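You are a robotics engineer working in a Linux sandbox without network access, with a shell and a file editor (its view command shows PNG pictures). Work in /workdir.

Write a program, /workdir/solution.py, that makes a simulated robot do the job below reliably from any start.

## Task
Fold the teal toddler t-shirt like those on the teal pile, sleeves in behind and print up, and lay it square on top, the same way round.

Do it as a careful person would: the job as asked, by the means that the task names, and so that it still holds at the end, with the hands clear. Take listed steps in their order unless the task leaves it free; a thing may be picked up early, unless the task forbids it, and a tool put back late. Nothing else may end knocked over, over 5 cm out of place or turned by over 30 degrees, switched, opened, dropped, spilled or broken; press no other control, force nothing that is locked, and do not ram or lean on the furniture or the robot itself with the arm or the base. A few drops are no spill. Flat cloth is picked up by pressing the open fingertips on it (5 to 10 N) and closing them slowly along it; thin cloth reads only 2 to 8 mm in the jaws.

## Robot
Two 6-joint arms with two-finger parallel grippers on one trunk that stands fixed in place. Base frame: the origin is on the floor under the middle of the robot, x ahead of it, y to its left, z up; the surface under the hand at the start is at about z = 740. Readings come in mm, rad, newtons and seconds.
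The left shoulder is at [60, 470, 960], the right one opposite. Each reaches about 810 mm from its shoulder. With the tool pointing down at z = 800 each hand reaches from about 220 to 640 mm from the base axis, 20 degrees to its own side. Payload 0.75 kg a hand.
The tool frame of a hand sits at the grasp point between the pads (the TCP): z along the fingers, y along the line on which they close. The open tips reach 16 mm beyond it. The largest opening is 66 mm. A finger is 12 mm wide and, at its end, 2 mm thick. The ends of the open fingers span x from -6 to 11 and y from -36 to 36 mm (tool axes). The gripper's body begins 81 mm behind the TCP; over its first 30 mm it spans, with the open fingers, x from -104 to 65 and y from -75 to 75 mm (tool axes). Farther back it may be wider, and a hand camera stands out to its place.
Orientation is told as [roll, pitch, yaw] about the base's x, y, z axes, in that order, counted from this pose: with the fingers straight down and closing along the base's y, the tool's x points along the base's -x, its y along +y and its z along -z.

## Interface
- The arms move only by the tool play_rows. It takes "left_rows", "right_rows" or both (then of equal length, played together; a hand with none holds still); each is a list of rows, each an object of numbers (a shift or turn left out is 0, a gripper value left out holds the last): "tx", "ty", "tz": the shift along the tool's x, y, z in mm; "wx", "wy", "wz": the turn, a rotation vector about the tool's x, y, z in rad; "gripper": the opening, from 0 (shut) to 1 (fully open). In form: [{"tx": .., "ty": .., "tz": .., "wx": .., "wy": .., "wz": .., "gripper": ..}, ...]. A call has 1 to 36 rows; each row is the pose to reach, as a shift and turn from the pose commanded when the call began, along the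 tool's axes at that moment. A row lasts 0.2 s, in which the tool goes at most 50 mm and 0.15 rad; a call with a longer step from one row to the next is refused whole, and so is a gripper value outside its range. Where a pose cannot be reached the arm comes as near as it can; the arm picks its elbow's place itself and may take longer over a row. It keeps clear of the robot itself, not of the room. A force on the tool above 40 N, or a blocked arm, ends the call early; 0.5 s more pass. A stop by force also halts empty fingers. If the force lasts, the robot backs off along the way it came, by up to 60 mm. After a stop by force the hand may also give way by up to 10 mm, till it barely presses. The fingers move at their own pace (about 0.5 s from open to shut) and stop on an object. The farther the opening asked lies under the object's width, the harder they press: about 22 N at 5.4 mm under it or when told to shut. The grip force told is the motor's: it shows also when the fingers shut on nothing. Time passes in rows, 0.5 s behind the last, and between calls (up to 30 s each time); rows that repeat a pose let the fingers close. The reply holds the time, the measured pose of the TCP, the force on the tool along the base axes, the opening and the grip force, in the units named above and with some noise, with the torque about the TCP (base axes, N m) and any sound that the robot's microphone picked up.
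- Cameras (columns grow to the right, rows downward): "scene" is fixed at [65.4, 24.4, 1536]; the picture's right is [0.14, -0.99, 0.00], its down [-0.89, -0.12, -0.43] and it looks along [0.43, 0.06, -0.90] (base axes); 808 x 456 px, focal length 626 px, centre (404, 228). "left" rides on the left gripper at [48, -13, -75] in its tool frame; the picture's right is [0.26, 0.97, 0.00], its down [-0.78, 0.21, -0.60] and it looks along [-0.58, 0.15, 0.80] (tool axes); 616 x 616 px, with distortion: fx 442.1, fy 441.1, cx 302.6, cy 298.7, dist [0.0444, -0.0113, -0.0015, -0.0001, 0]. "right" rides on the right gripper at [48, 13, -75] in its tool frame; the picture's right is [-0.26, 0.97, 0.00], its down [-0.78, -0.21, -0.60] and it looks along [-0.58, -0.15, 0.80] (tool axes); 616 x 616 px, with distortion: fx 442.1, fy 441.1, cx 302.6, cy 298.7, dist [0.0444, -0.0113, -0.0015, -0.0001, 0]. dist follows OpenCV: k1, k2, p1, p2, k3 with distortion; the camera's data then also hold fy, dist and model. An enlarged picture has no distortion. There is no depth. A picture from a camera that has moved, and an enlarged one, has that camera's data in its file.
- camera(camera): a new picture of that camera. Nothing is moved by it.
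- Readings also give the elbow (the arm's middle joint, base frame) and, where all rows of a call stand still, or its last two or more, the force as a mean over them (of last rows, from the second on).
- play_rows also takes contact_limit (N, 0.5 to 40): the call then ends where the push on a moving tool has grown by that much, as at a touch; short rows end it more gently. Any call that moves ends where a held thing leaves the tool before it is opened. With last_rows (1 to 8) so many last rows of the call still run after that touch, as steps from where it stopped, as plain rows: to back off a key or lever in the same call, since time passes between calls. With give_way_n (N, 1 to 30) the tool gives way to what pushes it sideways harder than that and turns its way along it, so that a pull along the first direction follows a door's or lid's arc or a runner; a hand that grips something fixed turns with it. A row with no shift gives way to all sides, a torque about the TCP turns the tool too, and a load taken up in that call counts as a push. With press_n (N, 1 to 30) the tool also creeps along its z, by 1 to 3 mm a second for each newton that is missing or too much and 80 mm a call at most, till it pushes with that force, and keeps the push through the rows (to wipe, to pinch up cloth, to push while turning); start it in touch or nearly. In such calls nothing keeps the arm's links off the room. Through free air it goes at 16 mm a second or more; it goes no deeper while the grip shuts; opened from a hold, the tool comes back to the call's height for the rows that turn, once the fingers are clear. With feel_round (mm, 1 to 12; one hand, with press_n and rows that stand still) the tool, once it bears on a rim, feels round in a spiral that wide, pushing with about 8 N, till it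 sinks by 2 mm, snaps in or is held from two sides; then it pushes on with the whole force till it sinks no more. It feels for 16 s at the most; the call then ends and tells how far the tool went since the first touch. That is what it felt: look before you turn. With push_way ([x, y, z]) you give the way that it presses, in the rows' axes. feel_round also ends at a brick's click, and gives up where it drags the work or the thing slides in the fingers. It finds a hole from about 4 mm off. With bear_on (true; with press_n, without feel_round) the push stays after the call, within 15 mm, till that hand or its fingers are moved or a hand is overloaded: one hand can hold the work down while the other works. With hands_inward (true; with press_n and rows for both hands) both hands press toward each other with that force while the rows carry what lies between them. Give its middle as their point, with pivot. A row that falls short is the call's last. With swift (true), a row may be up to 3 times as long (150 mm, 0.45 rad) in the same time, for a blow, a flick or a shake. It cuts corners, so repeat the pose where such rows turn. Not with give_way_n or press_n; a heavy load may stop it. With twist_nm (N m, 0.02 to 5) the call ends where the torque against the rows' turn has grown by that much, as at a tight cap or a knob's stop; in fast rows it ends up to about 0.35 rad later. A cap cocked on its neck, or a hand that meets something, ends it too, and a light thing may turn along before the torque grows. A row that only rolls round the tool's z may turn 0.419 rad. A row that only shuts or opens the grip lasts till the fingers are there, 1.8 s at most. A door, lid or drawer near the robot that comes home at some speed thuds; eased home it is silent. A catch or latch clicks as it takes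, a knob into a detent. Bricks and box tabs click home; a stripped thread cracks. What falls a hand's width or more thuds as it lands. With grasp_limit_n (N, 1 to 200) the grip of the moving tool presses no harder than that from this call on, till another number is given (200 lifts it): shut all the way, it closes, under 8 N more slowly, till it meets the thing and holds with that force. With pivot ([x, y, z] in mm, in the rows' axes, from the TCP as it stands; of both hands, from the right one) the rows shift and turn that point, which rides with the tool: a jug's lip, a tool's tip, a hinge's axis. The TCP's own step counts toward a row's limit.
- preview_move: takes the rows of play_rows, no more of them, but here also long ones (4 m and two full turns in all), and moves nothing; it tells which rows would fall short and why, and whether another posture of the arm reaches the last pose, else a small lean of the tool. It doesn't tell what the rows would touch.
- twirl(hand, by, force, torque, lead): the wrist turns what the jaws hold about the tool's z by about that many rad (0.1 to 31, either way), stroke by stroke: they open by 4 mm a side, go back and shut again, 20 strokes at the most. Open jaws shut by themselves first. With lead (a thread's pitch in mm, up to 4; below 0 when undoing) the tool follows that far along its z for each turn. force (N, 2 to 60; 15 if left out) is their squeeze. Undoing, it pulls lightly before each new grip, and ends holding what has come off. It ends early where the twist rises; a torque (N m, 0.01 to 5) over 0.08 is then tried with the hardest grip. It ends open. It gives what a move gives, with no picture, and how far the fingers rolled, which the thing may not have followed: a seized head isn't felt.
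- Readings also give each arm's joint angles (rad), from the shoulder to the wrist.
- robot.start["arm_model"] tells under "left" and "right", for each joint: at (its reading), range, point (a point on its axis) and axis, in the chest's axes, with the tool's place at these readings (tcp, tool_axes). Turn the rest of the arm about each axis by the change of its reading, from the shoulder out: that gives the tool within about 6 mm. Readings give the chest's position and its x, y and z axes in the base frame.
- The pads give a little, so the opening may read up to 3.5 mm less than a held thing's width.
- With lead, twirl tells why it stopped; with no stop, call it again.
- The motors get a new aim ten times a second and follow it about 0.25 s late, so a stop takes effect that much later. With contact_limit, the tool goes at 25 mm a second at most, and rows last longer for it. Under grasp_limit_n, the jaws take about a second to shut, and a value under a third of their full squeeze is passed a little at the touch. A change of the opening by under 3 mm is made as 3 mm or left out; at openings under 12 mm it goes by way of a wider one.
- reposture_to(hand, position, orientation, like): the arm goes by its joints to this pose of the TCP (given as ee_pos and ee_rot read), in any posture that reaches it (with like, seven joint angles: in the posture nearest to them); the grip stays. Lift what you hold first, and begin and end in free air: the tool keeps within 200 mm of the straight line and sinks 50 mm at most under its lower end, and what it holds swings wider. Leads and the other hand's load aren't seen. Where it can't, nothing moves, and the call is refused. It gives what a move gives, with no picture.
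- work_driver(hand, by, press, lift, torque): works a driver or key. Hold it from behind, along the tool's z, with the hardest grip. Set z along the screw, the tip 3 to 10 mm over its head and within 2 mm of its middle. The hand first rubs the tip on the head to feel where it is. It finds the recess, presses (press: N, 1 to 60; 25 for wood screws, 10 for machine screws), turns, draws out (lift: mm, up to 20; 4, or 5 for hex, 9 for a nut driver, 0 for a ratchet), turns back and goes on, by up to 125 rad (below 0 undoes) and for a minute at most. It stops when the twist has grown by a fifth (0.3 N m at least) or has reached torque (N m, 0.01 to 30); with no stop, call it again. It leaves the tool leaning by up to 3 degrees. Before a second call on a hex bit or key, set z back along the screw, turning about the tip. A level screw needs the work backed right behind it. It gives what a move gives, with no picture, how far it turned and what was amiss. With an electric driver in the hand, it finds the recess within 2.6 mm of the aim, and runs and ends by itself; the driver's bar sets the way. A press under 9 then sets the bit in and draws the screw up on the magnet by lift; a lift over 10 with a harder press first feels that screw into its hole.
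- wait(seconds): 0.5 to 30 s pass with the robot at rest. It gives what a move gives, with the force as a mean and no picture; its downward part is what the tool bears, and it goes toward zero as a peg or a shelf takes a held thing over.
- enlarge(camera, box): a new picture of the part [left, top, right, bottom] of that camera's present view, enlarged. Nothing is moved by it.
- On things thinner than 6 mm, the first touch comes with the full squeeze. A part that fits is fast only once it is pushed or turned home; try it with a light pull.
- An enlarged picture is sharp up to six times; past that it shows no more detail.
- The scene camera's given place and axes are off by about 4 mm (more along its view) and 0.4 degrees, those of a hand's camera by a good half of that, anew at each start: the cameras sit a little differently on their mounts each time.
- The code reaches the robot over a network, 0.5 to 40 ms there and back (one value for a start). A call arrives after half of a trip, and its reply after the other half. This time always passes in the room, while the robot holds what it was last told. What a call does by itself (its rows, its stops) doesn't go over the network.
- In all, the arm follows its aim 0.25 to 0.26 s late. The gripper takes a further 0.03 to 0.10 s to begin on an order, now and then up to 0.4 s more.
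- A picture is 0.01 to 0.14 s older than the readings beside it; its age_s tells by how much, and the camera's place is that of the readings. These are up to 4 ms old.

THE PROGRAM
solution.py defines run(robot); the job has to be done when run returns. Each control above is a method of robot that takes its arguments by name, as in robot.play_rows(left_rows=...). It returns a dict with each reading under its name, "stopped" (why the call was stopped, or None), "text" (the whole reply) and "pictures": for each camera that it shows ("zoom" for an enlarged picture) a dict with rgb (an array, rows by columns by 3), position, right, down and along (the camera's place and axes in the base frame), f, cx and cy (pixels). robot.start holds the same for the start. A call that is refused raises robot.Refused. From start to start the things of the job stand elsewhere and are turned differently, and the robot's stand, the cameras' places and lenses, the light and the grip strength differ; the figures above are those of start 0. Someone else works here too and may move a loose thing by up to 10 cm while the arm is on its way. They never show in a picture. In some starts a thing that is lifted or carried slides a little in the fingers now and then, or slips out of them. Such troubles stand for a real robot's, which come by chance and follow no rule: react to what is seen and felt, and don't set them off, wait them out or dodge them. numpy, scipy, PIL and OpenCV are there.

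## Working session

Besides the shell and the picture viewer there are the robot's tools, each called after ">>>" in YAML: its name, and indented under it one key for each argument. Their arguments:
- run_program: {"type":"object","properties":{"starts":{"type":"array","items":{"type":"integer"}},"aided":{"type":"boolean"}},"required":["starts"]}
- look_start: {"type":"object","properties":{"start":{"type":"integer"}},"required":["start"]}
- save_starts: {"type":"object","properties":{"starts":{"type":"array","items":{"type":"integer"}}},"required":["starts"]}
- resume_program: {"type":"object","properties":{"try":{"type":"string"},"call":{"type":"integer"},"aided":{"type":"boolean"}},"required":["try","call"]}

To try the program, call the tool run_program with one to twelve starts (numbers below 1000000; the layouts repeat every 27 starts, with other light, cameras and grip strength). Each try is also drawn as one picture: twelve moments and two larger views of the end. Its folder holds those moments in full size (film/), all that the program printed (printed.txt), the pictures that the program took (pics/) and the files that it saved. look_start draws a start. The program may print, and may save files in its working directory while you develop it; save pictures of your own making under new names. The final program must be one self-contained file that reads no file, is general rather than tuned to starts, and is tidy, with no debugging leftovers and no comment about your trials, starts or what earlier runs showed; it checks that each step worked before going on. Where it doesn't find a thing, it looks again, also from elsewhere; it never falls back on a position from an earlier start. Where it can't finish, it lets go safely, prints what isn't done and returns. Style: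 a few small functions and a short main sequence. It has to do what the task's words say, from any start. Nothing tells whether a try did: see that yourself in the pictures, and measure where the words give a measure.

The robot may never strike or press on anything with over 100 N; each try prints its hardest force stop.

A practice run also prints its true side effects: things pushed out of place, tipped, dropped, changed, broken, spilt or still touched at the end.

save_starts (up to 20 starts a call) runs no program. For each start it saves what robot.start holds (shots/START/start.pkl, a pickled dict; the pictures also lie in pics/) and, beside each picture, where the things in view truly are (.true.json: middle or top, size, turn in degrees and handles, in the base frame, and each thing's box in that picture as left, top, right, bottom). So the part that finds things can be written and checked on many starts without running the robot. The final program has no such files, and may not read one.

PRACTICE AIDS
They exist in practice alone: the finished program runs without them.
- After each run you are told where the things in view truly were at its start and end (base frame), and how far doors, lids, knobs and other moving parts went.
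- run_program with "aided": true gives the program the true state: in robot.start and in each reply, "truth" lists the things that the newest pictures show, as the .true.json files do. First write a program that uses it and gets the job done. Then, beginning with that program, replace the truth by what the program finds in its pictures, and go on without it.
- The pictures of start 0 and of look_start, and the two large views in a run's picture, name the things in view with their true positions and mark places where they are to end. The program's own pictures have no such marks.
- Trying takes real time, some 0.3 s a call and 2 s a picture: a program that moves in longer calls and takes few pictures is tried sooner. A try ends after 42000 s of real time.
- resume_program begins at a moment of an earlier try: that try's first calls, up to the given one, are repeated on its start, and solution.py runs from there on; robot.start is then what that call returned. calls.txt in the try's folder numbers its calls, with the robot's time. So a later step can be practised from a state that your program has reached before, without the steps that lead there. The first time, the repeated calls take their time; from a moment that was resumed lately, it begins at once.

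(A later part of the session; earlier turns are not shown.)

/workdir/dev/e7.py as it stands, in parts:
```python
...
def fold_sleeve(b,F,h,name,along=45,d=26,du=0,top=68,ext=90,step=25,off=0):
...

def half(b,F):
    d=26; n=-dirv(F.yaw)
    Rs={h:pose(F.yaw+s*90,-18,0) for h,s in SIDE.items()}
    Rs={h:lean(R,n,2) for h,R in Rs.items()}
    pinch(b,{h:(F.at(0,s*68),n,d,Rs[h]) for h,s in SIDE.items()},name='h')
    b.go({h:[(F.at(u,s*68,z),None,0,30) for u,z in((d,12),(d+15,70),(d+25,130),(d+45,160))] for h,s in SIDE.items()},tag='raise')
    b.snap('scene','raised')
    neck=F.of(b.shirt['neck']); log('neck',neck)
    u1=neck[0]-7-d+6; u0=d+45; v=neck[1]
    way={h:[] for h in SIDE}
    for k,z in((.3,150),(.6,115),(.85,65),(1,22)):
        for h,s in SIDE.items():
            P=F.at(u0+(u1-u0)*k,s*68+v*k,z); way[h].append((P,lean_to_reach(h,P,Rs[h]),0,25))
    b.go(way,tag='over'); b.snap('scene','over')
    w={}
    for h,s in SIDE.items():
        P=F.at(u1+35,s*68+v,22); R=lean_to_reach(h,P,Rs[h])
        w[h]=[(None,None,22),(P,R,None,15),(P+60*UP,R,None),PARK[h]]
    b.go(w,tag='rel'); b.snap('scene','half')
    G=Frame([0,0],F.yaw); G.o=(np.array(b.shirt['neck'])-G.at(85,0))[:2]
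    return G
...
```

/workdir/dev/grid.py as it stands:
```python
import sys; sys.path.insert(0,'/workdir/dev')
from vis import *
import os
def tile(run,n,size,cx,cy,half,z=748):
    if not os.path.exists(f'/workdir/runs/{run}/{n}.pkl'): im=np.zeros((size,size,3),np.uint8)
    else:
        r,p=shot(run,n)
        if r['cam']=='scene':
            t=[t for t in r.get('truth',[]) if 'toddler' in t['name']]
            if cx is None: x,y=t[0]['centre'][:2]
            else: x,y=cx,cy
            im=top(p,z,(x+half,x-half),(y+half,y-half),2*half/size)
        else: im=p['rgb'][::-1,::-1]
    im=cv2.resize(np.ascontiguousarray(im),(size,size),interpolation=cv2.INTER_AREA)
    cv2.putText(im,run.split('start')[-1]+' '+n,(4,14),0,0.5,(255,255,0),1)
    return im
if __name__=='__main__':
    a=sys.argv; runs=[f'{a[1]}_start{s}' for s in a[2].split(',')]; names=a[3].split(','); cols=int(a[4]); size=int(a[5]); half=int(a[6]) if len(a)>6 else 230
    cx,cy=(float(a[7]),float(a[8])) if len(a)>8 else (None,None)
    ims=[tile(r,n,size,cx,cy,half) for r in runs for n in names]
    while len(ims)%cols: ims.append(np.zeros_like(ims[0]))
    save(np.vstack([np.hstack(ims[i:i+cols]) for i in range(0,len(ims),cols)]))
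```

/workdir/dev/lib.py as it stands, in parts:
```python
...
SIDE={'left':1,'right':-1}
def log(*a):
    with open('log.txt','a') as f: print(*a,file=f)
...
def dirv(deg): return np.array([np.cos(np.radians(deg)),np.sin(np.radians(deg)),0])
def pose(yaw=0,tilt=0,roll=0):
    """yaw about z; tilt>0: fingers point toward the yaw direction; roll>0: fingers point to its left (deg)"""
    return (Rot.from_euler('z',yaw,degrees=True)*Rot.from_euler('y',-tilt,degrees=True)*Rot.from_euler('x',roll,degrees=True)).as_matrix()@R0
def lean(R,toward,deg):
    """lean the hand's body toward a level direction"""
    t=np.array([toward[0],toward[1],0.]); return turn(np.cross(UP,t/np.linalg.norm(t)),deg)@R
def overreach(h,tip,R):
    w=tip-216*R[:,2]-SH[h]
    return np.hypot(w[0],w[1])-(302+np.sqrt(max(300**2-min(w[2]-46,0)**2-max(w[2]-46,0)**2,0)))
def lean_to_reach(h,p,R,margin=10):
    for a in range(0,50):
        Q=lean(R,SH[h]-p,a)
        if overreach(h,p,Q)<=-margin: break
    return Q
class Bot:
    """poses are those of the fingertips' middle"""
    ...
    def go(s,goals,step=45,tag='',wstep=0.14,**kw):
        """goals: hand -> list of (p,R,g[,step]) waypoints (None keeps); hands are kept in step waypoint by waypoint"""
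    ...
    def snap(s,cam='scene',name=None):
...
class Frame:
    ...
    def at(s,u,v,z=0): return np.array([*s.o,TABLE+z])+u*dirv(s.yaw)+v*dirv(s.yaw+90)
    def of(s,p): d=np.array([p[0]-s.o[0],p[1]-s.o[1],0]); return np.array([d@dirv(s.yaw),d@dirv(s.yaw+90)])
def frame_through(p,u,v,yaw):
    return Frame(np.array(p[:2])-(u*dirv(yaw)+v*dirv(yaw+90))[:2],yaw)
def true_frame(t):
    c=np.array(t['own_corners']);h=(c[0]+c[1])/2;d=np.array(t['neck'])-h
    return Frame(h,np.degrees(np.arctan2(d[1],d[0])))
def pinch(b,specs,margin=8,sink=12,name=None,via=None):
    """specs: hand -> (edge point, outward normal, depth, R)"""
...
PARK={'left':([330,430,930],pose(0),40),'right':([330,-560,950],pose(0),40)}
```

View /workdir/m.png

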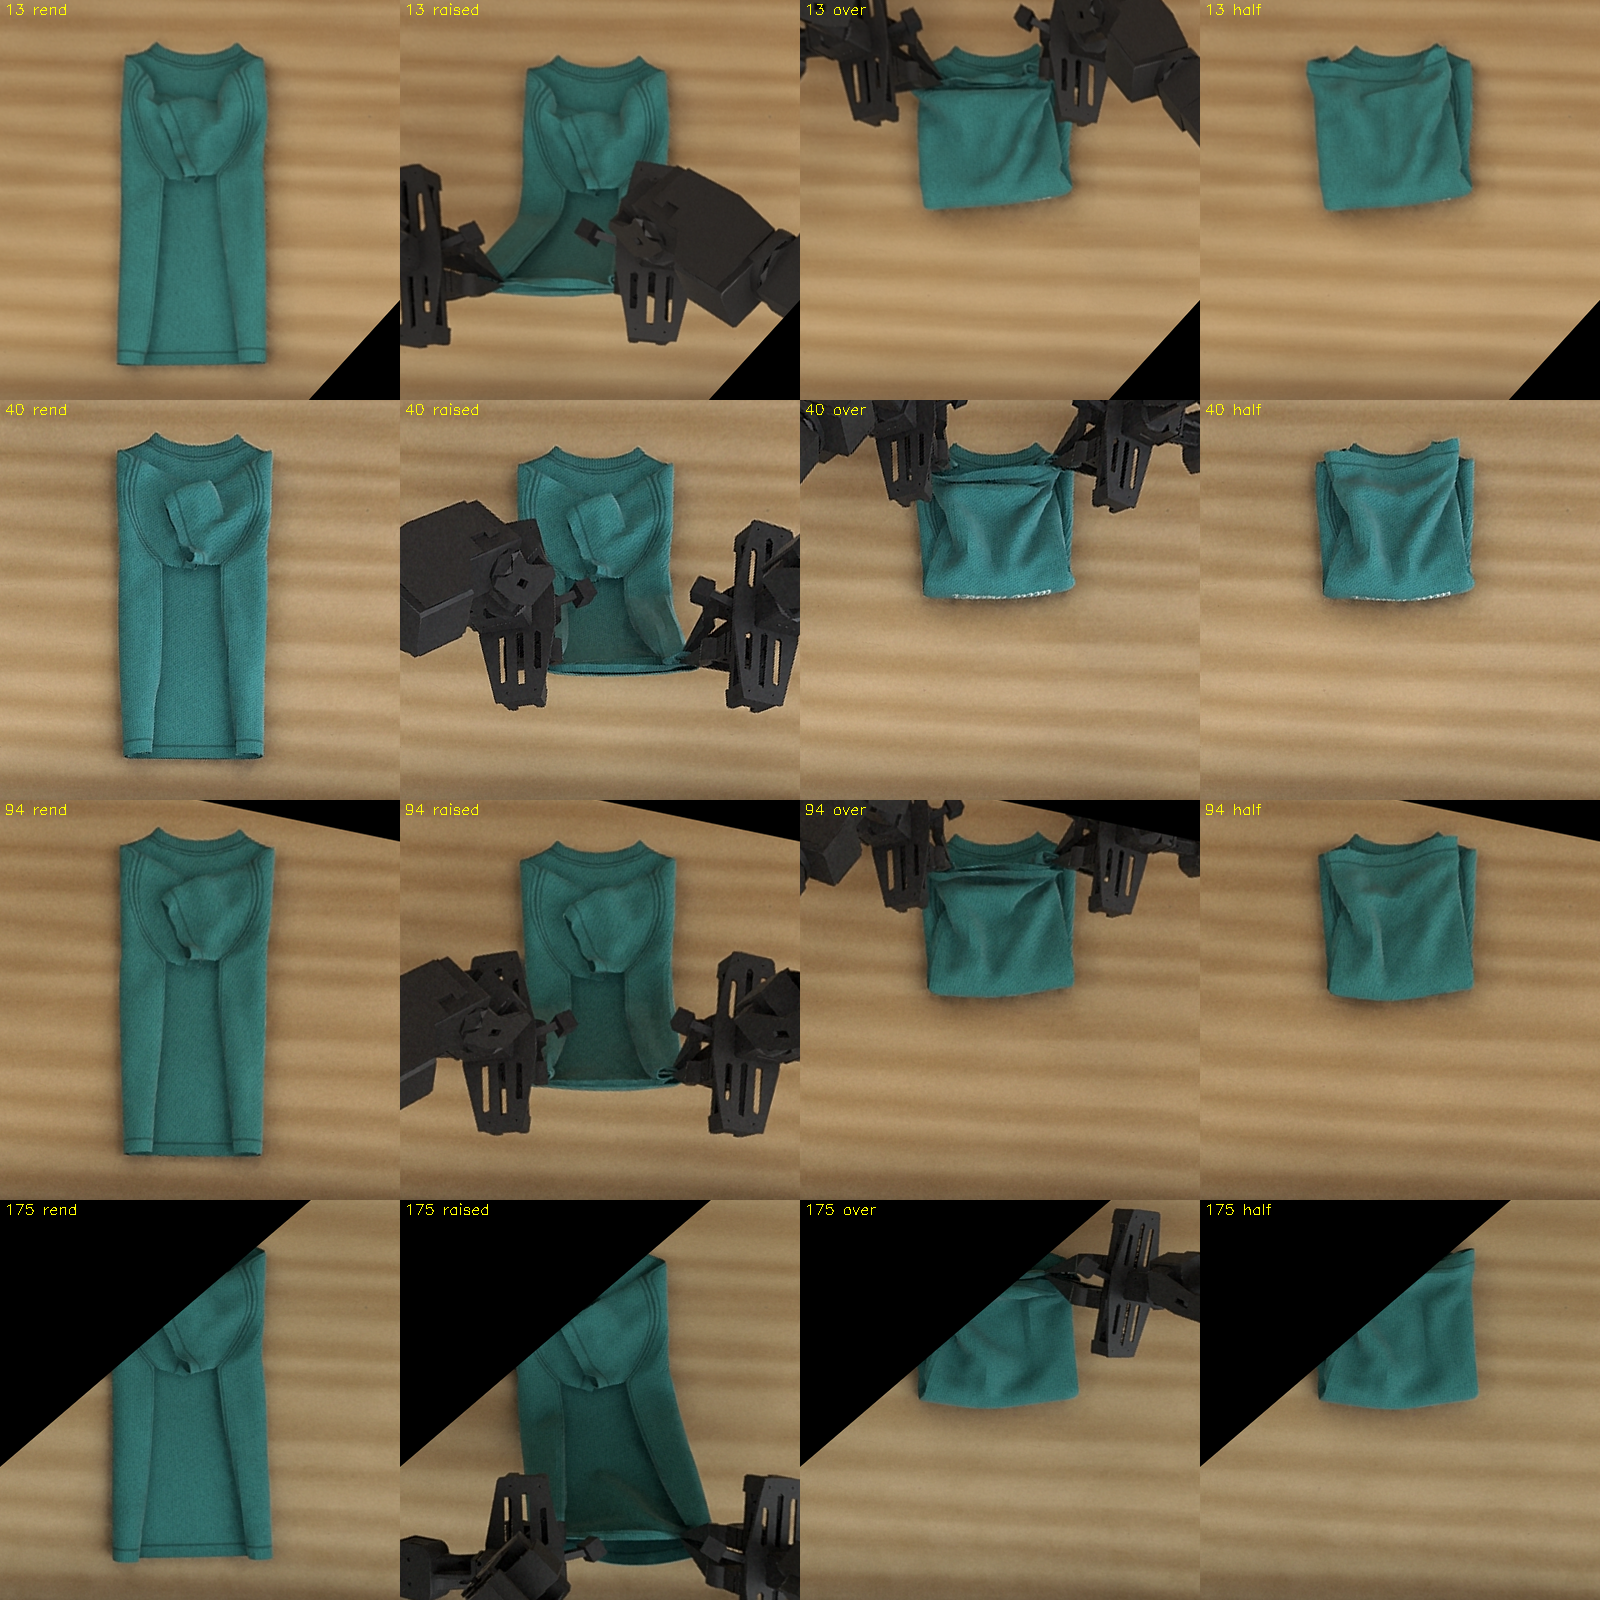

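```bash
cd /workdir; python3 - <<'E'
s=open('dev/e7.py').read()
a=s.index('def half(b,F)')
s=s[:a]+'''def half(b,F,rise=280,v0=72):
    d=26; n=-dirv(F.yaw)
    Rs={h:pose(F.yaw+s*90,-18,0) for h,s in SIDE.items()}
    Rs={h:lean(R,n,2) for h,R in Rs.items()}
    pinch(b,{h:(F.at(0,s*v0),n,d,Rs[h]) for h,s in SIDE.items()})
    b.go({h:[(F.at(u,s*(v0+3),z),None,0,30) for u,z in((d,12),(d+10,70),(d+10,rise))] for h,s in SIDE.items()},tag='raise')
    b.snap('scene','raised')
    neck=F.of(b.shirt['neck']); log('neck',neck)
    u1=neck[0]-7-d+8; u0=d+10; v=neck[1]
    way={h:[] for h in SIDE}
    for k,z in((.1,200),(.3,160),(.6,115),(.85,65),(1,22)):
        for h,s in SIDE.items():
            P=F.at(u0+(u1-u0)*k,s*(v0+3)+v*k,z); way[h].append((P,lean_to_reach(h,P,Rs[h]),0,25))
    b.go(way,tag='over'); b.snap('scene','over')
    w={}
    for h,s in SIDE.items():
        P=F.at(u1+35,s*(v0+8)+v,22); R=lean_to_reach(h,P,Rs[h])
        w[h]=[(None,None,22),(P,R,None,15),(P+60*UP,R,None),PARK[h]]
    b.go(w,tag='rel'); b.snap('scene','half')
    return frame_through(b.shirt['neck'],85,0,F.yaw)
def side_lean(h,p,R,toward):
    for a in range(0,45):
        Q=lean(R,toward,a)
        if overreach(h,p,Q)<=-12: break
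    log('lean',a)
    return Q
def carry(b,G,pile,mode,d,ln=40):
    h='right'; top=40
    a,L,edge={'collar':(0,185,85),'fold':(180,200,108),'side':(90,180,90)}[mode]
    n=dirv(G.yaw+a); e=G.at(0,0)+n*edge; yaw=G.yaw+(0 if mode=='side' else 90)
    R=side_lean(h,e,lean(pose(yaw),n,2),dirv(G.yaw+(180 if mode=='side' else -90)))
    pinch(b,{h:(e,n,d,R)},margin=14,name='c')
    p=e-n*d; l=L-d
    b.go({h:[(p+15*UP,None,0,20),(p-n*.15*l+.5*l*UP,None,0,30),(p-n*.45*l+.85*l*UP,None,0,30),(p-n*.7*l+(l+top+30)*UP+[0,-50,0],pose(yaw),0,30)]},tag='lift')
    b.snap('scene','hang'); b.snap(h,'hangr')
    m=dirv(pile.yaw+(-90 if mode=='side' else a)); yaw2=pile.yaw+(0 if mode=='side' else -90)
    end=pile.at(0,0,top)+m*(edge-d+8); start=end-m*l*0.92
    b.go({h:[((b.p[h]+start+(l+30)*UP)/2,pose((yaw+yaw2)/2),0,30),(start+(l+30)*UP,pose(yaw2),0,30)]},tag='carry')
    b.snap('scene','there')
    if mode=='fold': ln=0
    b.go({h:[(start+(end-start)*k+(z*l+12)*UP,lean(pose(yaw2),m,ln*k),0,20) for k,z in((0,.95),(.2,.85),(.5,.62),(.8,.3),(.93,.1),(1,0))]},tag='lay')
    b.snap('scene','laid'); b.snap(h,'laidr')
    b.go({h:[(None,None,26),(end+m*45+14*UP,None,None,15),(end+m*50+90*UP,None,None),(pile.at(-30,0,330),pose(pile.yaw+0,-20),40)]},tag='rel')
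    b.snap(h,'endr')
    b.go({h:([200,-700,1000],pose(-60),None)})
    b.snap('scene','end')
def main(robot):
    b=Bot(robot); st=int(os.getcwd().split('start')[-1]); k=st//27
    F=true_frame(b.shirt); b.go(PARK)
    for h in('left','right'):
        fold_sleeve(b,F,h,None,top=42,du=4,ext=89); b.snap('scene',h[0]+'end')
        if h=='left':
            c=np.array(b.shirt['own_corners']); d=c[3]-c[0]
            F=frame_through(c[0],0,-150,np.degrees(np.arctan2(d[1],d[0]))+np.degrees(np.arctan2(80,305)))
    F=frame_through(b.shirt['neck'],385,0,F.yaw)
    G=half(b,F,rise=300)
    mode,d=[('collar',35),('collar',48),('collar',26),('fold',35),('fold',48),('fold',26),('side',35),('side',48),('collar',35),('collar',48),('fold',35),('collar',42)][k]
    carry(b,G,Frame([333,-412],15),mode,d)
def run(robot):
    try: main(robot)
    except Exception:
        import traceback; log(traceback.format_exc())
'''
open('dev/e8.py','w').write(s)
E
cat dev/lib.py dev/e8.py > solution.py; python3 -c "import ast;ast.parse(open('solution.py').read())"
```

```text
(no output)
```

>>> run_program:
  starts: [13,40,67,94,121,148,175,202,229,256]
  aided: true

```text
start 13: the program ran to its end; ended at 71 s after 39 calls; force stops 0; side effects: none; picture: runs/012_start13/film.png
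truly, at the start (base frame, mm): teal toddler t-shirt middle [460.0, 15.0, 742.0], its own corners (two of the hem, then the upper outer ends) [[256.0, -137.0, 742.0], [254.0, 164.0, 742.0], [559.0, 246.0, 743.0], [562.0, -214.0, 743.0]], the middle of its top edge [640.0, 16.0, 742.0], 100% lying open; folded teal t-shirt middle [333.0, -415.0, 770.0], turned -75.0 degrees; folded teal t-shirt middle [336.0, -405.0, 750.0], turned -77.0 degrees
truly, at the end (base frame, mm): teal toddler t-shirt middle [337.0, -403.0, 801.0], its own corners (two of the hem, then the upper outer ends) [[334.0, -404.0, 801.0], [309.0, -442.0, 834.0], [319.0, -363.0, 794.0], [361.0, -423.0, 785.0]], the middle of its top edge [379.0, -392.0, 789.0], 20% lying open

start 40: the program ran to its end; ended at 75 s after 39 calls; force stops 0; side effects: none; picture: runs/012_start40/film.png
truly, at the start (base frame, mm): teal toddler t-shirt middle [460.0, 15.0, 742.0], its own corners (two of the hem, then the upper outer ends) [[256.0, -137.0, 742.0], [254.0, 164.0, 742.0], [559.0, 246.0, 743.0], [562.0, -214.0, 743.0]], the middle of its top edge [640.0, 16.0, 742.0], 100% lying open; folded teal t-shirt middle [333.0, -415.0, 770.0], turned -75.0 degrees; folded teal t-shirt middle [336.0, -405.0, 750.0], turned -77.0 degrees
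truly, at the end (base frame, mm): teal toddler t-shirt middle [331.0, -405.0, 805.0], its own corners (two of the hem, then the upper outer ends) [[327.0, -428.0, 835.0], [450.0, -423.0, 789.0], [323.0, -374.0, 801.0], [350.0, -423.0, 804.0]], the middle of its top edge [376.0, -394.0, 798.0], 21% lying open; folded teal t-shirt middle [333.0, -415.0, 770.0], turned -75.0 degrees; folded teal t-shirt middle [336.0, -405.0, 750.0], turned -77.0 degrees

start 67: the program ran to its end; ended at 76 s after 39 calls; force stops 0; side effects: none; picture: runs/012_start67/film.png
truly, at the start (base frame, mm): teal toddler t-shirt middle [460.0, 15.0, 742.0], its own corners (two of the hem, then the upper outer ends) [[256.0, -137.0, 742.0], [254.0, 164.0, 742.0], [559.0, 246.0, 743.0], [563.0, -214.0, 743.0]], the middle of its top edge [640.0, 17.0, 742.0], 100% lying open; folded teal t-shirt middle [333.0, -415.0, 770.0], turned -75.0 degrees
truly, at the end (base frame, mm): teal toddler t-shirt middle [326.0, -395.0, 804.0], its own corners (two of the hem, then the upper outer ends) [[362.0, -421.0, 806.0], [349.0, -438.0, 819.0], [329.0, -361.0, 794.0], [336.0, -412.0, 790.0]], the middle of its top edge [401.0, -387.0, 788.0], 19% lying open; folded teal t-shirt middle [333.0, -415.0, 770.0], turned -75.0 degrees; folded teal t-shirt middle [337.0, -405.0, 750.0], turned -77.0 degrees

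start 94: the program ran to its end; ended at 71 s after 39 calls; force stops 0; side effects: none; picture: runs/012_start94/film.png
truly, at the start (base frame, mm): teal toddler t-shirt middle [460.0, 15.0, 742.0], its own corners (two of the hem, then the upper outer ends) [[256.0, -137.0, 742.0], [254.0, 164.0, 742.0], [559.0, 246.0, 743.0], [562.0, -214.0, 743.0]], the middle of its top edge [640.0, 16.0, 742.0], 100% lying open; folded teal t-shirt middle [333.0, -415.0, 770.0], turned -75.0 degrees; folded teal t-shirt middle [336.0, -405.0, 750.0], turned -77.0 degrees
truly, at the end (base frame, mm): teal toddler t-shirt middle [340.0, 3.0, 752.0], its own corners (two of the hem, then the upper outer ends) [[445.0, -60.0, 756.0], [441.0, 84.0, 758.0], [348.0, -24.0, 751.0], [359.0, 35.0, 750.0]], the middle of its top edge [425.0, 3.0, 742.0], 28% lying open; folded teal t-shirt middle [333.0, -415.0, 770.0], turned -75.0 degrees; folded teal t-shirt middle [336.0, -405.0, 750.0], turned -77.0 degrees

start 121: the program ran to its end; ended at 72 s after 39 calls; force stops 0; side effects: none; picture: runs/012_start121/film.png
truly, at the start (base frame, mm): teal toddler t-shirt middle [460.0, 15.0, 742.0], its own corners (two of the hem, then the upper outer ends) [[256.0, -137.0, 742.0], [254.0, 164.0, 742.0], [559.0, 246.0, 743.0], [563.0, -214.0, 743.0]], the middle of its top edge [640.0, 17.0, 742.0], 100% lying open; folded teal t-shirt middle [333.0, -415.0, 770.0], turned -75.0 degrees; folded teal t-shirt middle [337.0, -405.0, 750.0], turned -77.0 degrees
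truly, at the end (base frame, mm): teal toddler t-shirt middle [343.0, 4.0, 752.0], its own corners (two of the hem, then the upper outer ends) [[468.0, -57.0, 747.0], [444.0, 86.0, 751.0], [352.0, -29.0, 749.0], [356.0, 35.0, 755.0]], the middle of its top edge [426.0, -4.0, 742.0], 30% lying open; folded teal t-shirt middle [333.0, -415.0, 770.0], turned -75.0 degrees; folded teal t-shirt middle [337.0, -405.0, 750.0], turned -77.0 degrees

start 148: the program ran to its end; ended at 71 s after 39 calls; force stops 0; side effects: none; picture: runs/012_start148/film.png
truly, at the start (base frame, mm): teal toddler t-shirt middle [460.0, 15.0, 742.0], its own corners (two of the hem, then the upper outer ends) [[256.0, -137.0, 742.0], [254.0, 164.0, 742.0], [559.0, 246.0, 743.0], [562.0, -214.0, 743.0]], the middle of its top edge [640.0, 16.0, 742.0], 100% lying open; folded teal t-shirt middle [333.0, -415.0, 770.0], turned -75.0 degrees; folded teal t-shirt middle [336.0, -405.0, 750.0], turned -77.0 degrees
truly, at the end (base frame, mm): teal toddler t-shirt middle [352.0, 2.0, 752.0], its own corners (two of the hem, then the upper outer ends) [[466.0, -69.0, 755.0], [463.0, 80.0, 751.0], [348.0, -20.0, 754.0], [369.0, 28.0, 749.0]], the middle of its top edge [432.0, -1.0, 742.0], 31% lying open; folded teal t-shirt middle [333.0, -415.0, 770.0], turned -75.0 degrees; folded teal t-shirt middle [336.0, -405.0, 750.0], turned -77.0 degrees

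start 175: the program ran to its end; ended at 69 s after 39 calls; force stops 0; side effects: none; picture: runs/012_start175/film.png
truly, at the start (base frame, mm): teal toddler t-shirt middle [460.0, 15.0, 742.0], its own corners (two of the hem, then the upper outer ends) [[256.0, -137.0, 742.0], [254.0, 164.0, 742.0], [559.0, 246.0, 743.0], [562.0, -214.0, 743.0]], the middle of its top edge [640.0, 16.0, 742.0], 100% lying open; folded teal t-shirt middle [333.0, -415.0, 770.0], turned -75.0 degrees; folded teal t-shirt middle [336.0, -405.0, 750.0], turned -77.0 degrees
truly, at the end (base frame, mm): teal toddler t-shirt middle [302.0, -391.0, 791.0], its own corners (two of the hem, then the upper outer ends) [[375.0, -290.0, 742.0], [384.0, -369.0, 787.0], [280.0, -381.0, 805.0], [296.0, -272.0, 748.0]], the middle of its top edge [344.0, -336.0, 798.0], 29% lying open; folded teal t-shirt middle [333.0, -415.0, 770.0], turned -75.0 degrees; folded teal t-shirt middle [336.0, -405.0, 750.0], turned -77.0 degrees

start 202: the program ran to its end; ended at 77 s after 39 calls; force stops 0; side effects: none; picture: runs/012_start202/film.png
truly, at the start (base frame, mm): teal toddler t-shirt middle [460.0, 15.0, 742.0], its own corners (two of the hem, then the upper outer ends) [[256.0, -137.0, 742.0], [254.0, 164.0, 742.0], [559.0, 246.0, 743.0], [562.0, -214.0, 743.0]], the middle of its top edge [640.0, 16.0, 742.0], 100% lying open; folded teal t-shirt middle [333.0, -415.0, 770.0], turned -75.0 degrees; folded teal t-shirt middle [336.0, -405.0, 750.0], turned -77.0 degrees
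truly, at the end (base frame, mm): teal toddler t-shirt middle [318.0, -417.0, 798.0], its own corners (two of the hem, then the upper outer ends) [[323.0, -277.0, 742.0], [414.0, -347.0, 795.0], [296.0, -400.0, 809.0], [346.0, -430.0, 787.0]], the middle of its top edge [350.0, -352.0, 801.0], 26% lying open; folded teal t-shirt middle [333.0, -415.0, 770.0], turned -75.0 degrees; folded teal t-shirt middle [336.0, -405.0, 750.0], turned -77.0 degrees

start 229: the program ran to its end; ended at 72 s after 39 calls; force stops 0; side effects: none; picture: runs/012_start229/film.png
truly, at the start (base frame, mm): teal toddler t-shirt middle [460.0, 15.0, 742.0], its own corners (two of the hem, then the upper outer ends) [[256.0, -137.0, 742.0], [254.0, 164.0, 742.0], [559.0, 246.0, 743.0], [562.0, -214.0, 743.0]], the middle of its top edge [640.0, 16.0, 742.0], 100% lying open; folded teal t-shirt middle [333.0, -415.0, 770.0], turned -75.0 degrees; folded teal t-shirt middle [336.0, -405.0, 750.0], turned -77.0 degrees
truly, at the end (base frame, mm): teal toddler t-shirt middle [326.0, -403.0, 802.0], its own corners (two of the hem, then the upper outer ends) [[320.0, -399.0, 813.0], [319.0, -433.0, 835.0], [322.0, -379.0, 790.0], [351.0, -411.0, 786.0]], the middle of its top edge [380.0, -389.0, 793.0], 20% lying open; folded teal t-shirt middle [333.0, -415.0, 770.0], turned -75.0 degrees; folded teal t-shirt middle [336.0, -405.0, 750.0], turned -77.0 degrees

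start 256: the program ran to its end; ended at 76 s after 39 calls; force stops 0; side effects: none; picture: runs/012_start256/film.png
truly, at the start (base frame, mm): teal toddler t-shirt middle [460.0, 15.0, 742.0], its own corners (two of the hem, then the upper outer ends) [[256.0, -137.0, 742.0], [254.0, 164.0, 742.0], [559.0, 246.0, 743.0], [562.0, -214.0, 743.0]], the middle of its top edge [640.0, 16.0, 742.0], 100% lying open; folded teal t-shirt middle [333.0, -415.0, 770.0], turned -75.0 degrees; folded teal t-shirt middle [336.0, -405.0, 750.0], turned -77.0 degrees
truly, at the end (base frame, mm): teal toddler t-shirt middle [328.0, -412.0, 805.0], its own corners (two of the hem, then the upper outer ends) [[331.0, -423.0, 835.0], [364.0, -411.0, 848.0], [322.0, -375.0, 804.0], [357.0, -431.0, 789.0]], the middle of its top edge [362.0, -390.0, 805.0], 21% lying open; folded teal t-shirt middle [333.0, -415.0, 770.0], turned -75.0 degrees; folded teal t-shirt middle [336.0, -405.0, 750.0], turned -77.0 degrees
```

```bash
cd /workdir; ls runs | tail -3; cut -c1-230 runs/012_start13/log.txt | tail -14;  grep -h -E "SHORT|^pinch" runs/012_start94/log.txt | tail -3 | cut -c1-350; python3 dev/grid.py 012 13,40,67,202 half,hang,there,laid,endr 5 380 330 380 -200
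```

```text
012_start40
012_start67
012_start94
truth half [[483.0, -43.0, 751.0], [461.0, 99.0, 753.0], [342.0, -32.0, 754.0], [351.0, 47.0, 751.0]] [426.0, -5.0, 742.0] 790.0
lean 4
above t=49.8 right cmd=[416.  -5. 754.] err=[-0.1 -1.6  7. ] rerr=[-0.3 -0.3 -0.2] F=[-8.0, -10.3, 3.3] gap=47.3 gf=0.1  
press t=50.9 right cmd=[416.  -4. 728.] err=[ 3.2  0.3 13.5] rerr=[ 0.1 -0.7 -0.2] F=[-11.7, -16.1, 11.8] gap=47.3 gf=0.3  
pinch t=52.4 right cmd=[391.  -4. 728.] err=[13.2  2.1 13.1] rerr=[ 1.2 -1.3 -0.3] F=[14.5, 14.6, 9.7] gap=6.5 gf=6.4  
lift t=55.3 right cmd=[286. -57. 960.] err=[  4.8  -0.2 -14. ] rerr=[-1.   0.2 -0.2] F=[7.5, 14.8, -0.8] gap=6.0 gf=5.8  
truth hang [[344.0, -54.0, 919.0], [370.0, -29.0, 889.0], [276.0, -94.0, 884.0], [285.0, -17.0, 881.0]] [288.0, -58.0, 946.0] 970.0
carry t=60.3 right cmd=[ 256. -433.  960.] err=[1.4 1.1 0.1] rerr=[ 0.6 -0.4  0.7] F=[10.0, 2.5, 0.1] gap=6.0 gf=4.7  
truth there [[211.0, -449.0, 926.0], [190.0, -469.0, 890.0], [258.0, -390.0, 894.0], [271.0, -465.0, 891.0]] [256.0, -427.0, 958.0] 984.0
lay t=63.6 right cmd=[ 389. -397.  792.] err=[-0.7  1.6  3.4] rerr=[ 1.  -0.8 -0.1] F=[-12.9, -3.2, 2.7] gap=5.8 gf=5.3  
truth laid [[329.0, -410.0, 810.0], [306.0, -446.0, 839.0], [321.0, -363.0, 793.0], [361.0, -423.0, 784.0]] [385.0, -392.0, 791.0] 851.0
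rel t=68.2 right cmd=[ 304. -420. 1070.] err=[ 1.9  1.4 -5.3] rerr=[ 0.2  0.8 -0.2] F=[5.1, 1.6, -2.6] gap=40.0 gf=0.0  
 t=70.7 right cmd=[ 200. -700. 1000.] err=[-2.   2.4 -2.4] rerr=[ 0.9 -0.4  0.7] F=[-0.7, 0.8, 3.8] gap=40.0 gf=0.1  
truth end [[334.0, -404.0, 801.0], [309.0, -442.0, 834.0], [319.0, -363.0, 794.0], [361.0, -423.0, 785.0]] [379.0, -392.0, 789.0] 848.0
SHORT pinch t=55.9 right cmd=[266.   4. 728.] err=[-20.4  -1.3  19. ] rerr=[-0.2 -0.5 -0.3] F=[-3.4, -11.7, 4.4] gap=36.9 gf=0.2  right hand out of reach, approached as far as the arm can: row 1 (row 1: the arm would meet the robot's body; short by 20.0 mm and 0.0 rad)
pinch t=55.9 right cmd=[245.   3. 747.] err=[0. 0. 0.] rerr=[0. 0. 0.] F=[-3.4, -11.7, 4.4] gap=36.9 gf=0.2  right hand out of reach, approached as far as the arm can: row 1 (row 1: the arm would meet the robot's body; short by 20.0 mm and 0.0 rad)
SHORT rel t=68.7 right cmd=[ 304. -420. 1070.] err=[ -63.7  -12.2 -286.4] rerr=[-11.1 -17.9 -88.5] F=[7.8, 3.1, -6.4] gap=25.8 gf=0.1  right hand out of reach, approached as far as the arm can: row 3 (row 3: the arm would meet the robot's body; short by 7.0 mm and 0.0 rad)
```

View /workdir/m.png

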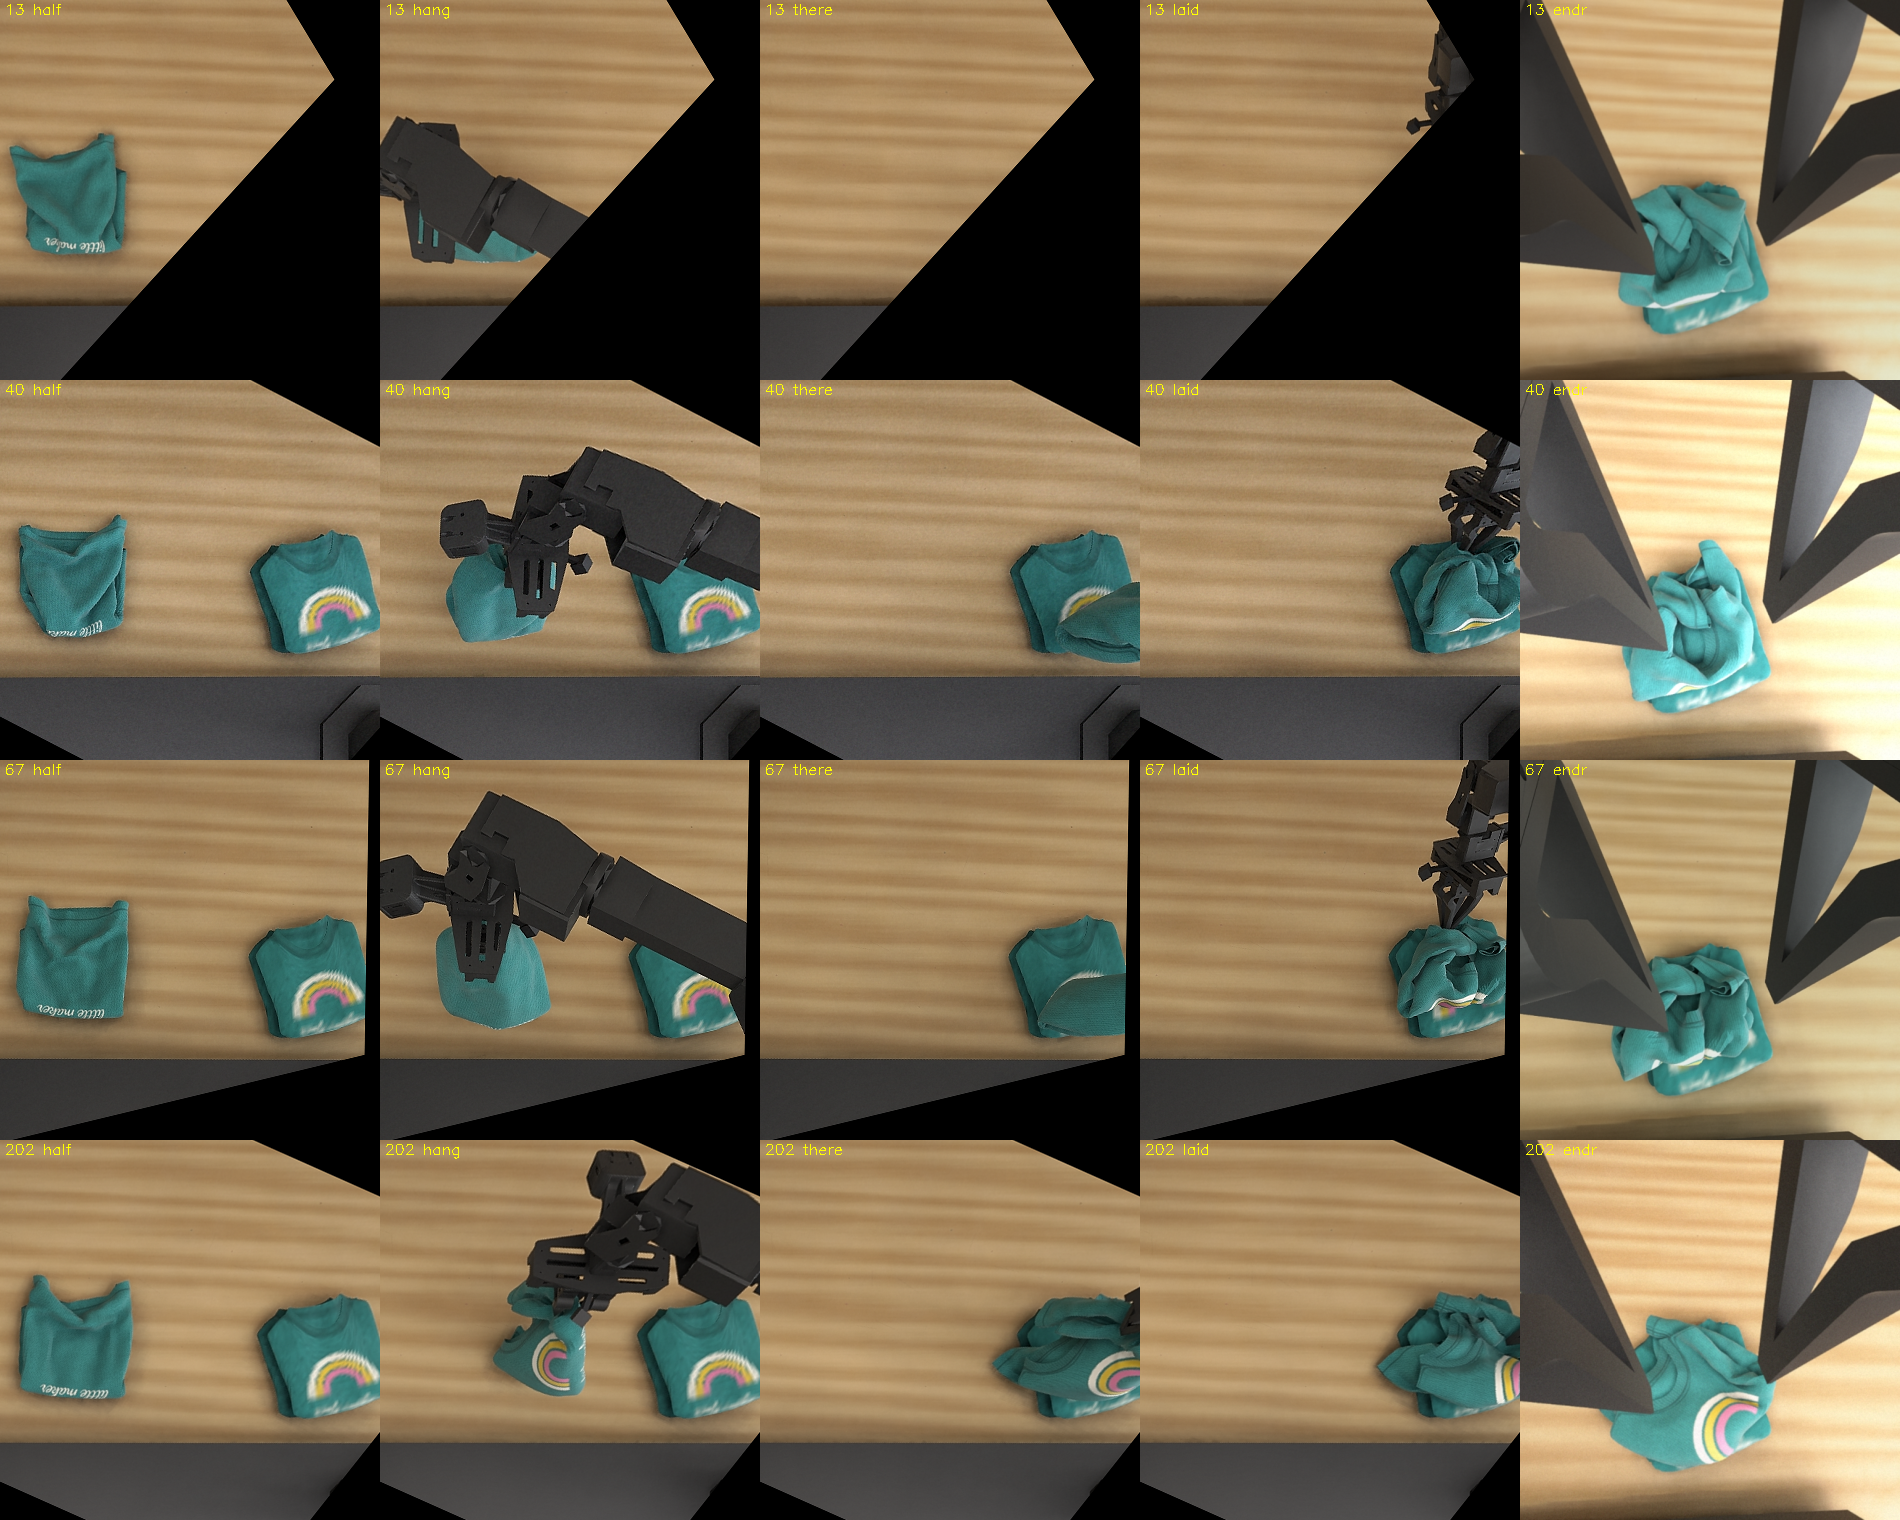

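View /workdir/runs/012_start13/film.png

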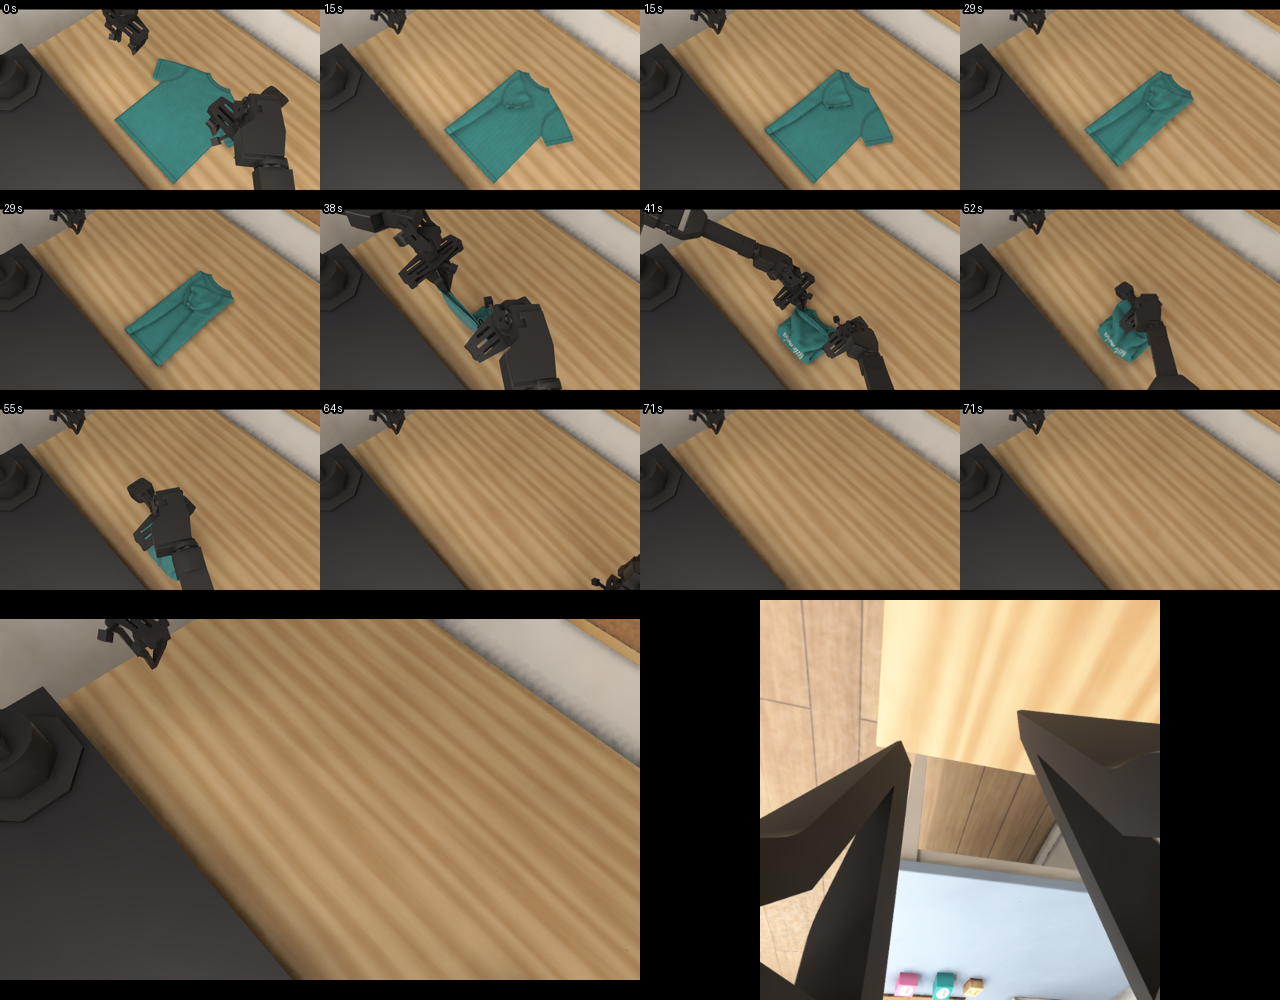

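```bash
cd /workdir; cat > dev/e9.py <<'E'
import os
def piles(b,name):
    b.r_last=b.r.camera(camera='right')
    for cam in('scene','right'):
        r=b.r.camera(camera=cam)
        log(name,cam,[(t['centre'],t['yaw'],t['tilt']) for t in r.get('truth',[]) if 'folded' in t['name']])
def main(robot):
    b=Bot(robot); st=int(os.getcwd().split('start')[-1]); k=st//27; h='right'
    P=Frame([334,-410],14); b.go(PARK)
    look=(P.at(-20,0,300),pose(14,-25),66)
    b.go({h:look}); piles(b,'before'); b.snap(h,'before')
    if k in(0,1):
        R=pose(P.yaw+90) if k==0 else pose(P.yaw-90)
        b.go({h:[(P.at(0,-125,150),R,66),(P.at(0,-125,8),R,66,30)]},tag='down'); b.snap(h,'down')
        for v in(-85,-60,-10): b.go({h:(P.at(0,v,8),R,66,10)},tag='push')
        b.snap(h,'pushed')
        b.go({h:[(P.at(0,-40,8),R,66),(P.at(0,-40,150),R,66)]})
    else:
        R=pose(P.yaw+90)
        b.go({h:[(P.at(0,0,150),R,66),(P.at(0,0,50),R,66,30),(P.at(0,0,30),R,66,10)]},tag='down'); b.snap(h,'down')
        if k==2:
            for v in(20,80): b.go({h:(P.at(0,v,30),R,66,10)},tag='drag')
        else: b.go({h:(None,pose(P.yaw+45),66)},tag='twist')
        b.snap(h,'pushed')
        b.go({h:(b.p[h]+120*UP,None,66)})
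    b.go({h:look}); piles(b,'after'); b.snap(h,'after')
def run(robot):
    try: main(robot)
    except Exception:
        import traceback; log(traceback.format_exc())
E
cat dev/lib.py dev/e9.py > solution.py
```

```text
(no output)
```

>>> run_program:
  starts: [13,40,67,94]
  aided: true

```text
start 13: the program ran to its end; ended at 16 s after 18 calls; force stops 0; side effects: pressed pile was pushed out of place; picture: runs/013_start13/film.png
truly, at the start (base frame, mm): teal toddler t-shirt middle [460.0, 15.0, 742.0], its own corners (two of the hem, then the upper outer ends) [[256.0, -137.0, 742.0], [254.0, 164.0, 742.0], [559.0, 246.0, 743.0], [562.0, -214.0, 743.0]], the middle of its top edge [640.0, 16.0, 742.0], 100% lying open; folded teal t-shirt middle [333.0, -415.0, 770.0], turned -75.0 degrees; folded teal t-shirt middle [336.0, -405.0, 750.0], turned -77.0 degrees
truly, at the end (base frame, mm): teal toddler t-shirt middle [460.0, 15.0, 742.0], its own corners (two of the hem, then the upper outer ends) [[256.0, -137.0, 742.0], [254.0, 164.0, 742.0], [559.0, 246.0, 743.0], [562.0, -214.0, 743.0]], the middle of its top edge [640.0, 16.0, 742.0], 100% lying open; folded teal t-shirt middle [316.0, -322.0, 770.0], turned -78.0 degrees; folded teal t-shirt middle [319.0, -326.0, 750.0], turned -79.0 degrees

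start 40: the program ran to its end; ended at 16 s after 18 calls; force stops 0; side effects: pressed pile was pushed out of place; picture: runs/013_start40/film.png
truly, at the start (base frame, mm): teal toddler t-shirt middle [460.0, 15.0, 742.0], its own corners (two of the hem, then the upper outer ends) [[256.0, -137.0, 742.0], [254.0, 164.0, 742.0], [559.0, 246.0, 743.0], [562.0, -214.0, 743.0]], the middle of its top edge [640.0, 16.0, 742.0], 100% lying open; folded teal t-shirt middle [333.0, -415.0, 770.0], turned -75.0 degrees; folded teal t-shirt middle [336.0, -405.0, 750.0], turned -77.0 degrees
truly, at the end (base frame, mm): teal toddler t-shirt middle [460.0, 15.0, 742.0], its own corners (two of the hem, then the upper outer ends) [[256.0, -137.0, 742.0], [254.0, 164.0, 742.0], [559.0, 246.0, 743.0], [562.0, -214.0, 743.0]], the middle of its top edge [640.0, 16.0, 742.0], 100% lying open; folded teal t-shirt middle [315.0, -320.0, 770.0], turned -78.0 degrees; folded teal t-shirt middle [318.0, -321.0, 750.0], turned -78.0 degrees

start 67: the program ran to its end; ended at 16 s after 17 calls; force stops 0; side effects: pressed pile was pushed out of place; picture: runs/013_start67/film.png
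truly, at the start (base frame, mm): teal toddler t-shirt middle [460.0, 15.0, 742.0], its own corners (two of the hem, then the upper outer ends) [[256.0, -137.0, 742.0], [254.0, 164.0, 742.0], [559.0, 246.0, 743.0], [563.0, -214.0, 743.0]], the middle of its top edge [640.0, 17.0, 742.0], 100% lying open; folded teal t-shirt middle [333.0, -415.0, 770.0], turned -75.0 degrees
truly, at the end (base frame, mm): teal toddler t-shirt middle [460.0, 15.0, 742.0], its own corners (two of the hem, then the upper outer ends) [[256.0, -137.0, 742.0], [254.0, 164.0, 742.0], [559.0, 246.0, 743.0], [563.0, -214.0, 743.0]], the middle of its top edge [640.0, 17.0, 742.0], 100% lying open; folded teal t-shirt middle [309.0, -345.0, 770.0], turned -82.0 degrees; folded teal t-shirt middle [315.0, -336.0, 750.0], turned -85.0 degrees

start 94: the program ran to its end; ended at 13 s after 16 calls; force stops 0; side effects: none; picture: runs/013_start94/film.png
truly, at the start (base frame, mm): teal toddler t-shirt middle [460.0, 15.0, 742.0], its own corners (two of the hem, then the upper outer ends) [[256.0, -137.0, 742.0], [254.0, 164.0, 742.0], [559.0, 246.0, 743.0], [562.0, -214.0, 743.0]], the middle of its top edge [640.0, 16.0, 742.0], 100% lying open; folded teal t-shirt middle [333.0, -415.0, 770.0], turned -75.0 degrees; folded teal t-shirt middle [336.0, -405.0, 750.0], turned -77.0 degrees
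truly, at the end (base frame, mm): teal toddler t-shirt middle [460.0, 15.0, 742.0], its own corners (two of the hem, then the upper outer ends) [[256.0, -137.0, 742.0], [254.0, 164.0, 742.0], [559.0, 246.0, 743.0], [562.0, -214.0, 743.0]], the middle of its top edge [640.0, 16.0, 742.0], 100% lying open; folded teal t-shirt middle [330.0, -393.0, 770.0], turned -79.0 degrees; folded teal t-shirt middle [334.0, -384.0, 750.0], turned -82.0 degrees
```

```bash
cd /workdir; for s in 13 67 94; do cut -c1-200 runs/013_start$s/log.txt | grep -E "^(down|push|drag|twist)"; done; python3 dev/grid.py 013 13,67 before,down,pushed,after 4 460
```

```text
down t=7.7 right cmd=[ 364. -531.  748.] err=[4.9 4.8 5.8] rerr=[ 0.9 -0.6 -0. ] F=[1.9, -0.3, 5.1] gap=65.8 gf=0.0  
push t=9.0 right cmd=[ 355. -492.  748.] err=[ 0.8  4.3 -3.3] rerr=[0.9 0.9 0.2] F=[10.0, -2.2, -4.6] gap=66.0 gf=0.1  
push t=10.1 right cmd=[ 349. -468.  748.] err=[-0.2  1.8 -3.5] rerr=[0.9 1.  0.1] F=[10.2, -1.7, -6.9] gap=66.0 gf=0.0  
push t=11.6 right cmd=[ 336. -420.  748.] err=[-0.1  1.1 -3.6] rerr=[0.6 1.  0.1] F=[10.2, 0.2, -7.1] gap=66.0 gf=0.3  
down t=8.8 right cmd=[ 334. -410.  770.] err=[3.  4.4 5.7] rerr=[ 1.1 -0.4 -0.4] F=[0.6, 0.4, 12.2] gap=66.0 gf=0.0  
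drag t=9.8 right cmd=[ 329. -391.  770.] err=[2.9 2.3 4.9] rerr=[ 0.9 -0.4 -0. ] F=[3.0, -2.3, 5.4] gap=66.0 gf=0.0  
drag t=11.7 right cmd=[ 315. -332.  770.] err=[1.  1.  5.2] rerr=[ 0.9 -0.3 -0.1] F=[-6.7, -7.3, 6.5] gap=66.0 gf=0.0  
down t=8.2 right cmd=[ 334. -410.  770.] err=[4.6 3.7 6.2] rerr=[ 0.8 -0.9 -0.1] F=[2.3, -1.4, 11.8] gap=65.7 gf=0.7  
twist t=9.9 right cmd=[ 334. -410.  770.] err=[3.5 2.2 5. ] rerr=[ 0.7 -0.6  0.7] F=[0.5, -4.4, 13.9] gap=65.7 gf=0.0  
```

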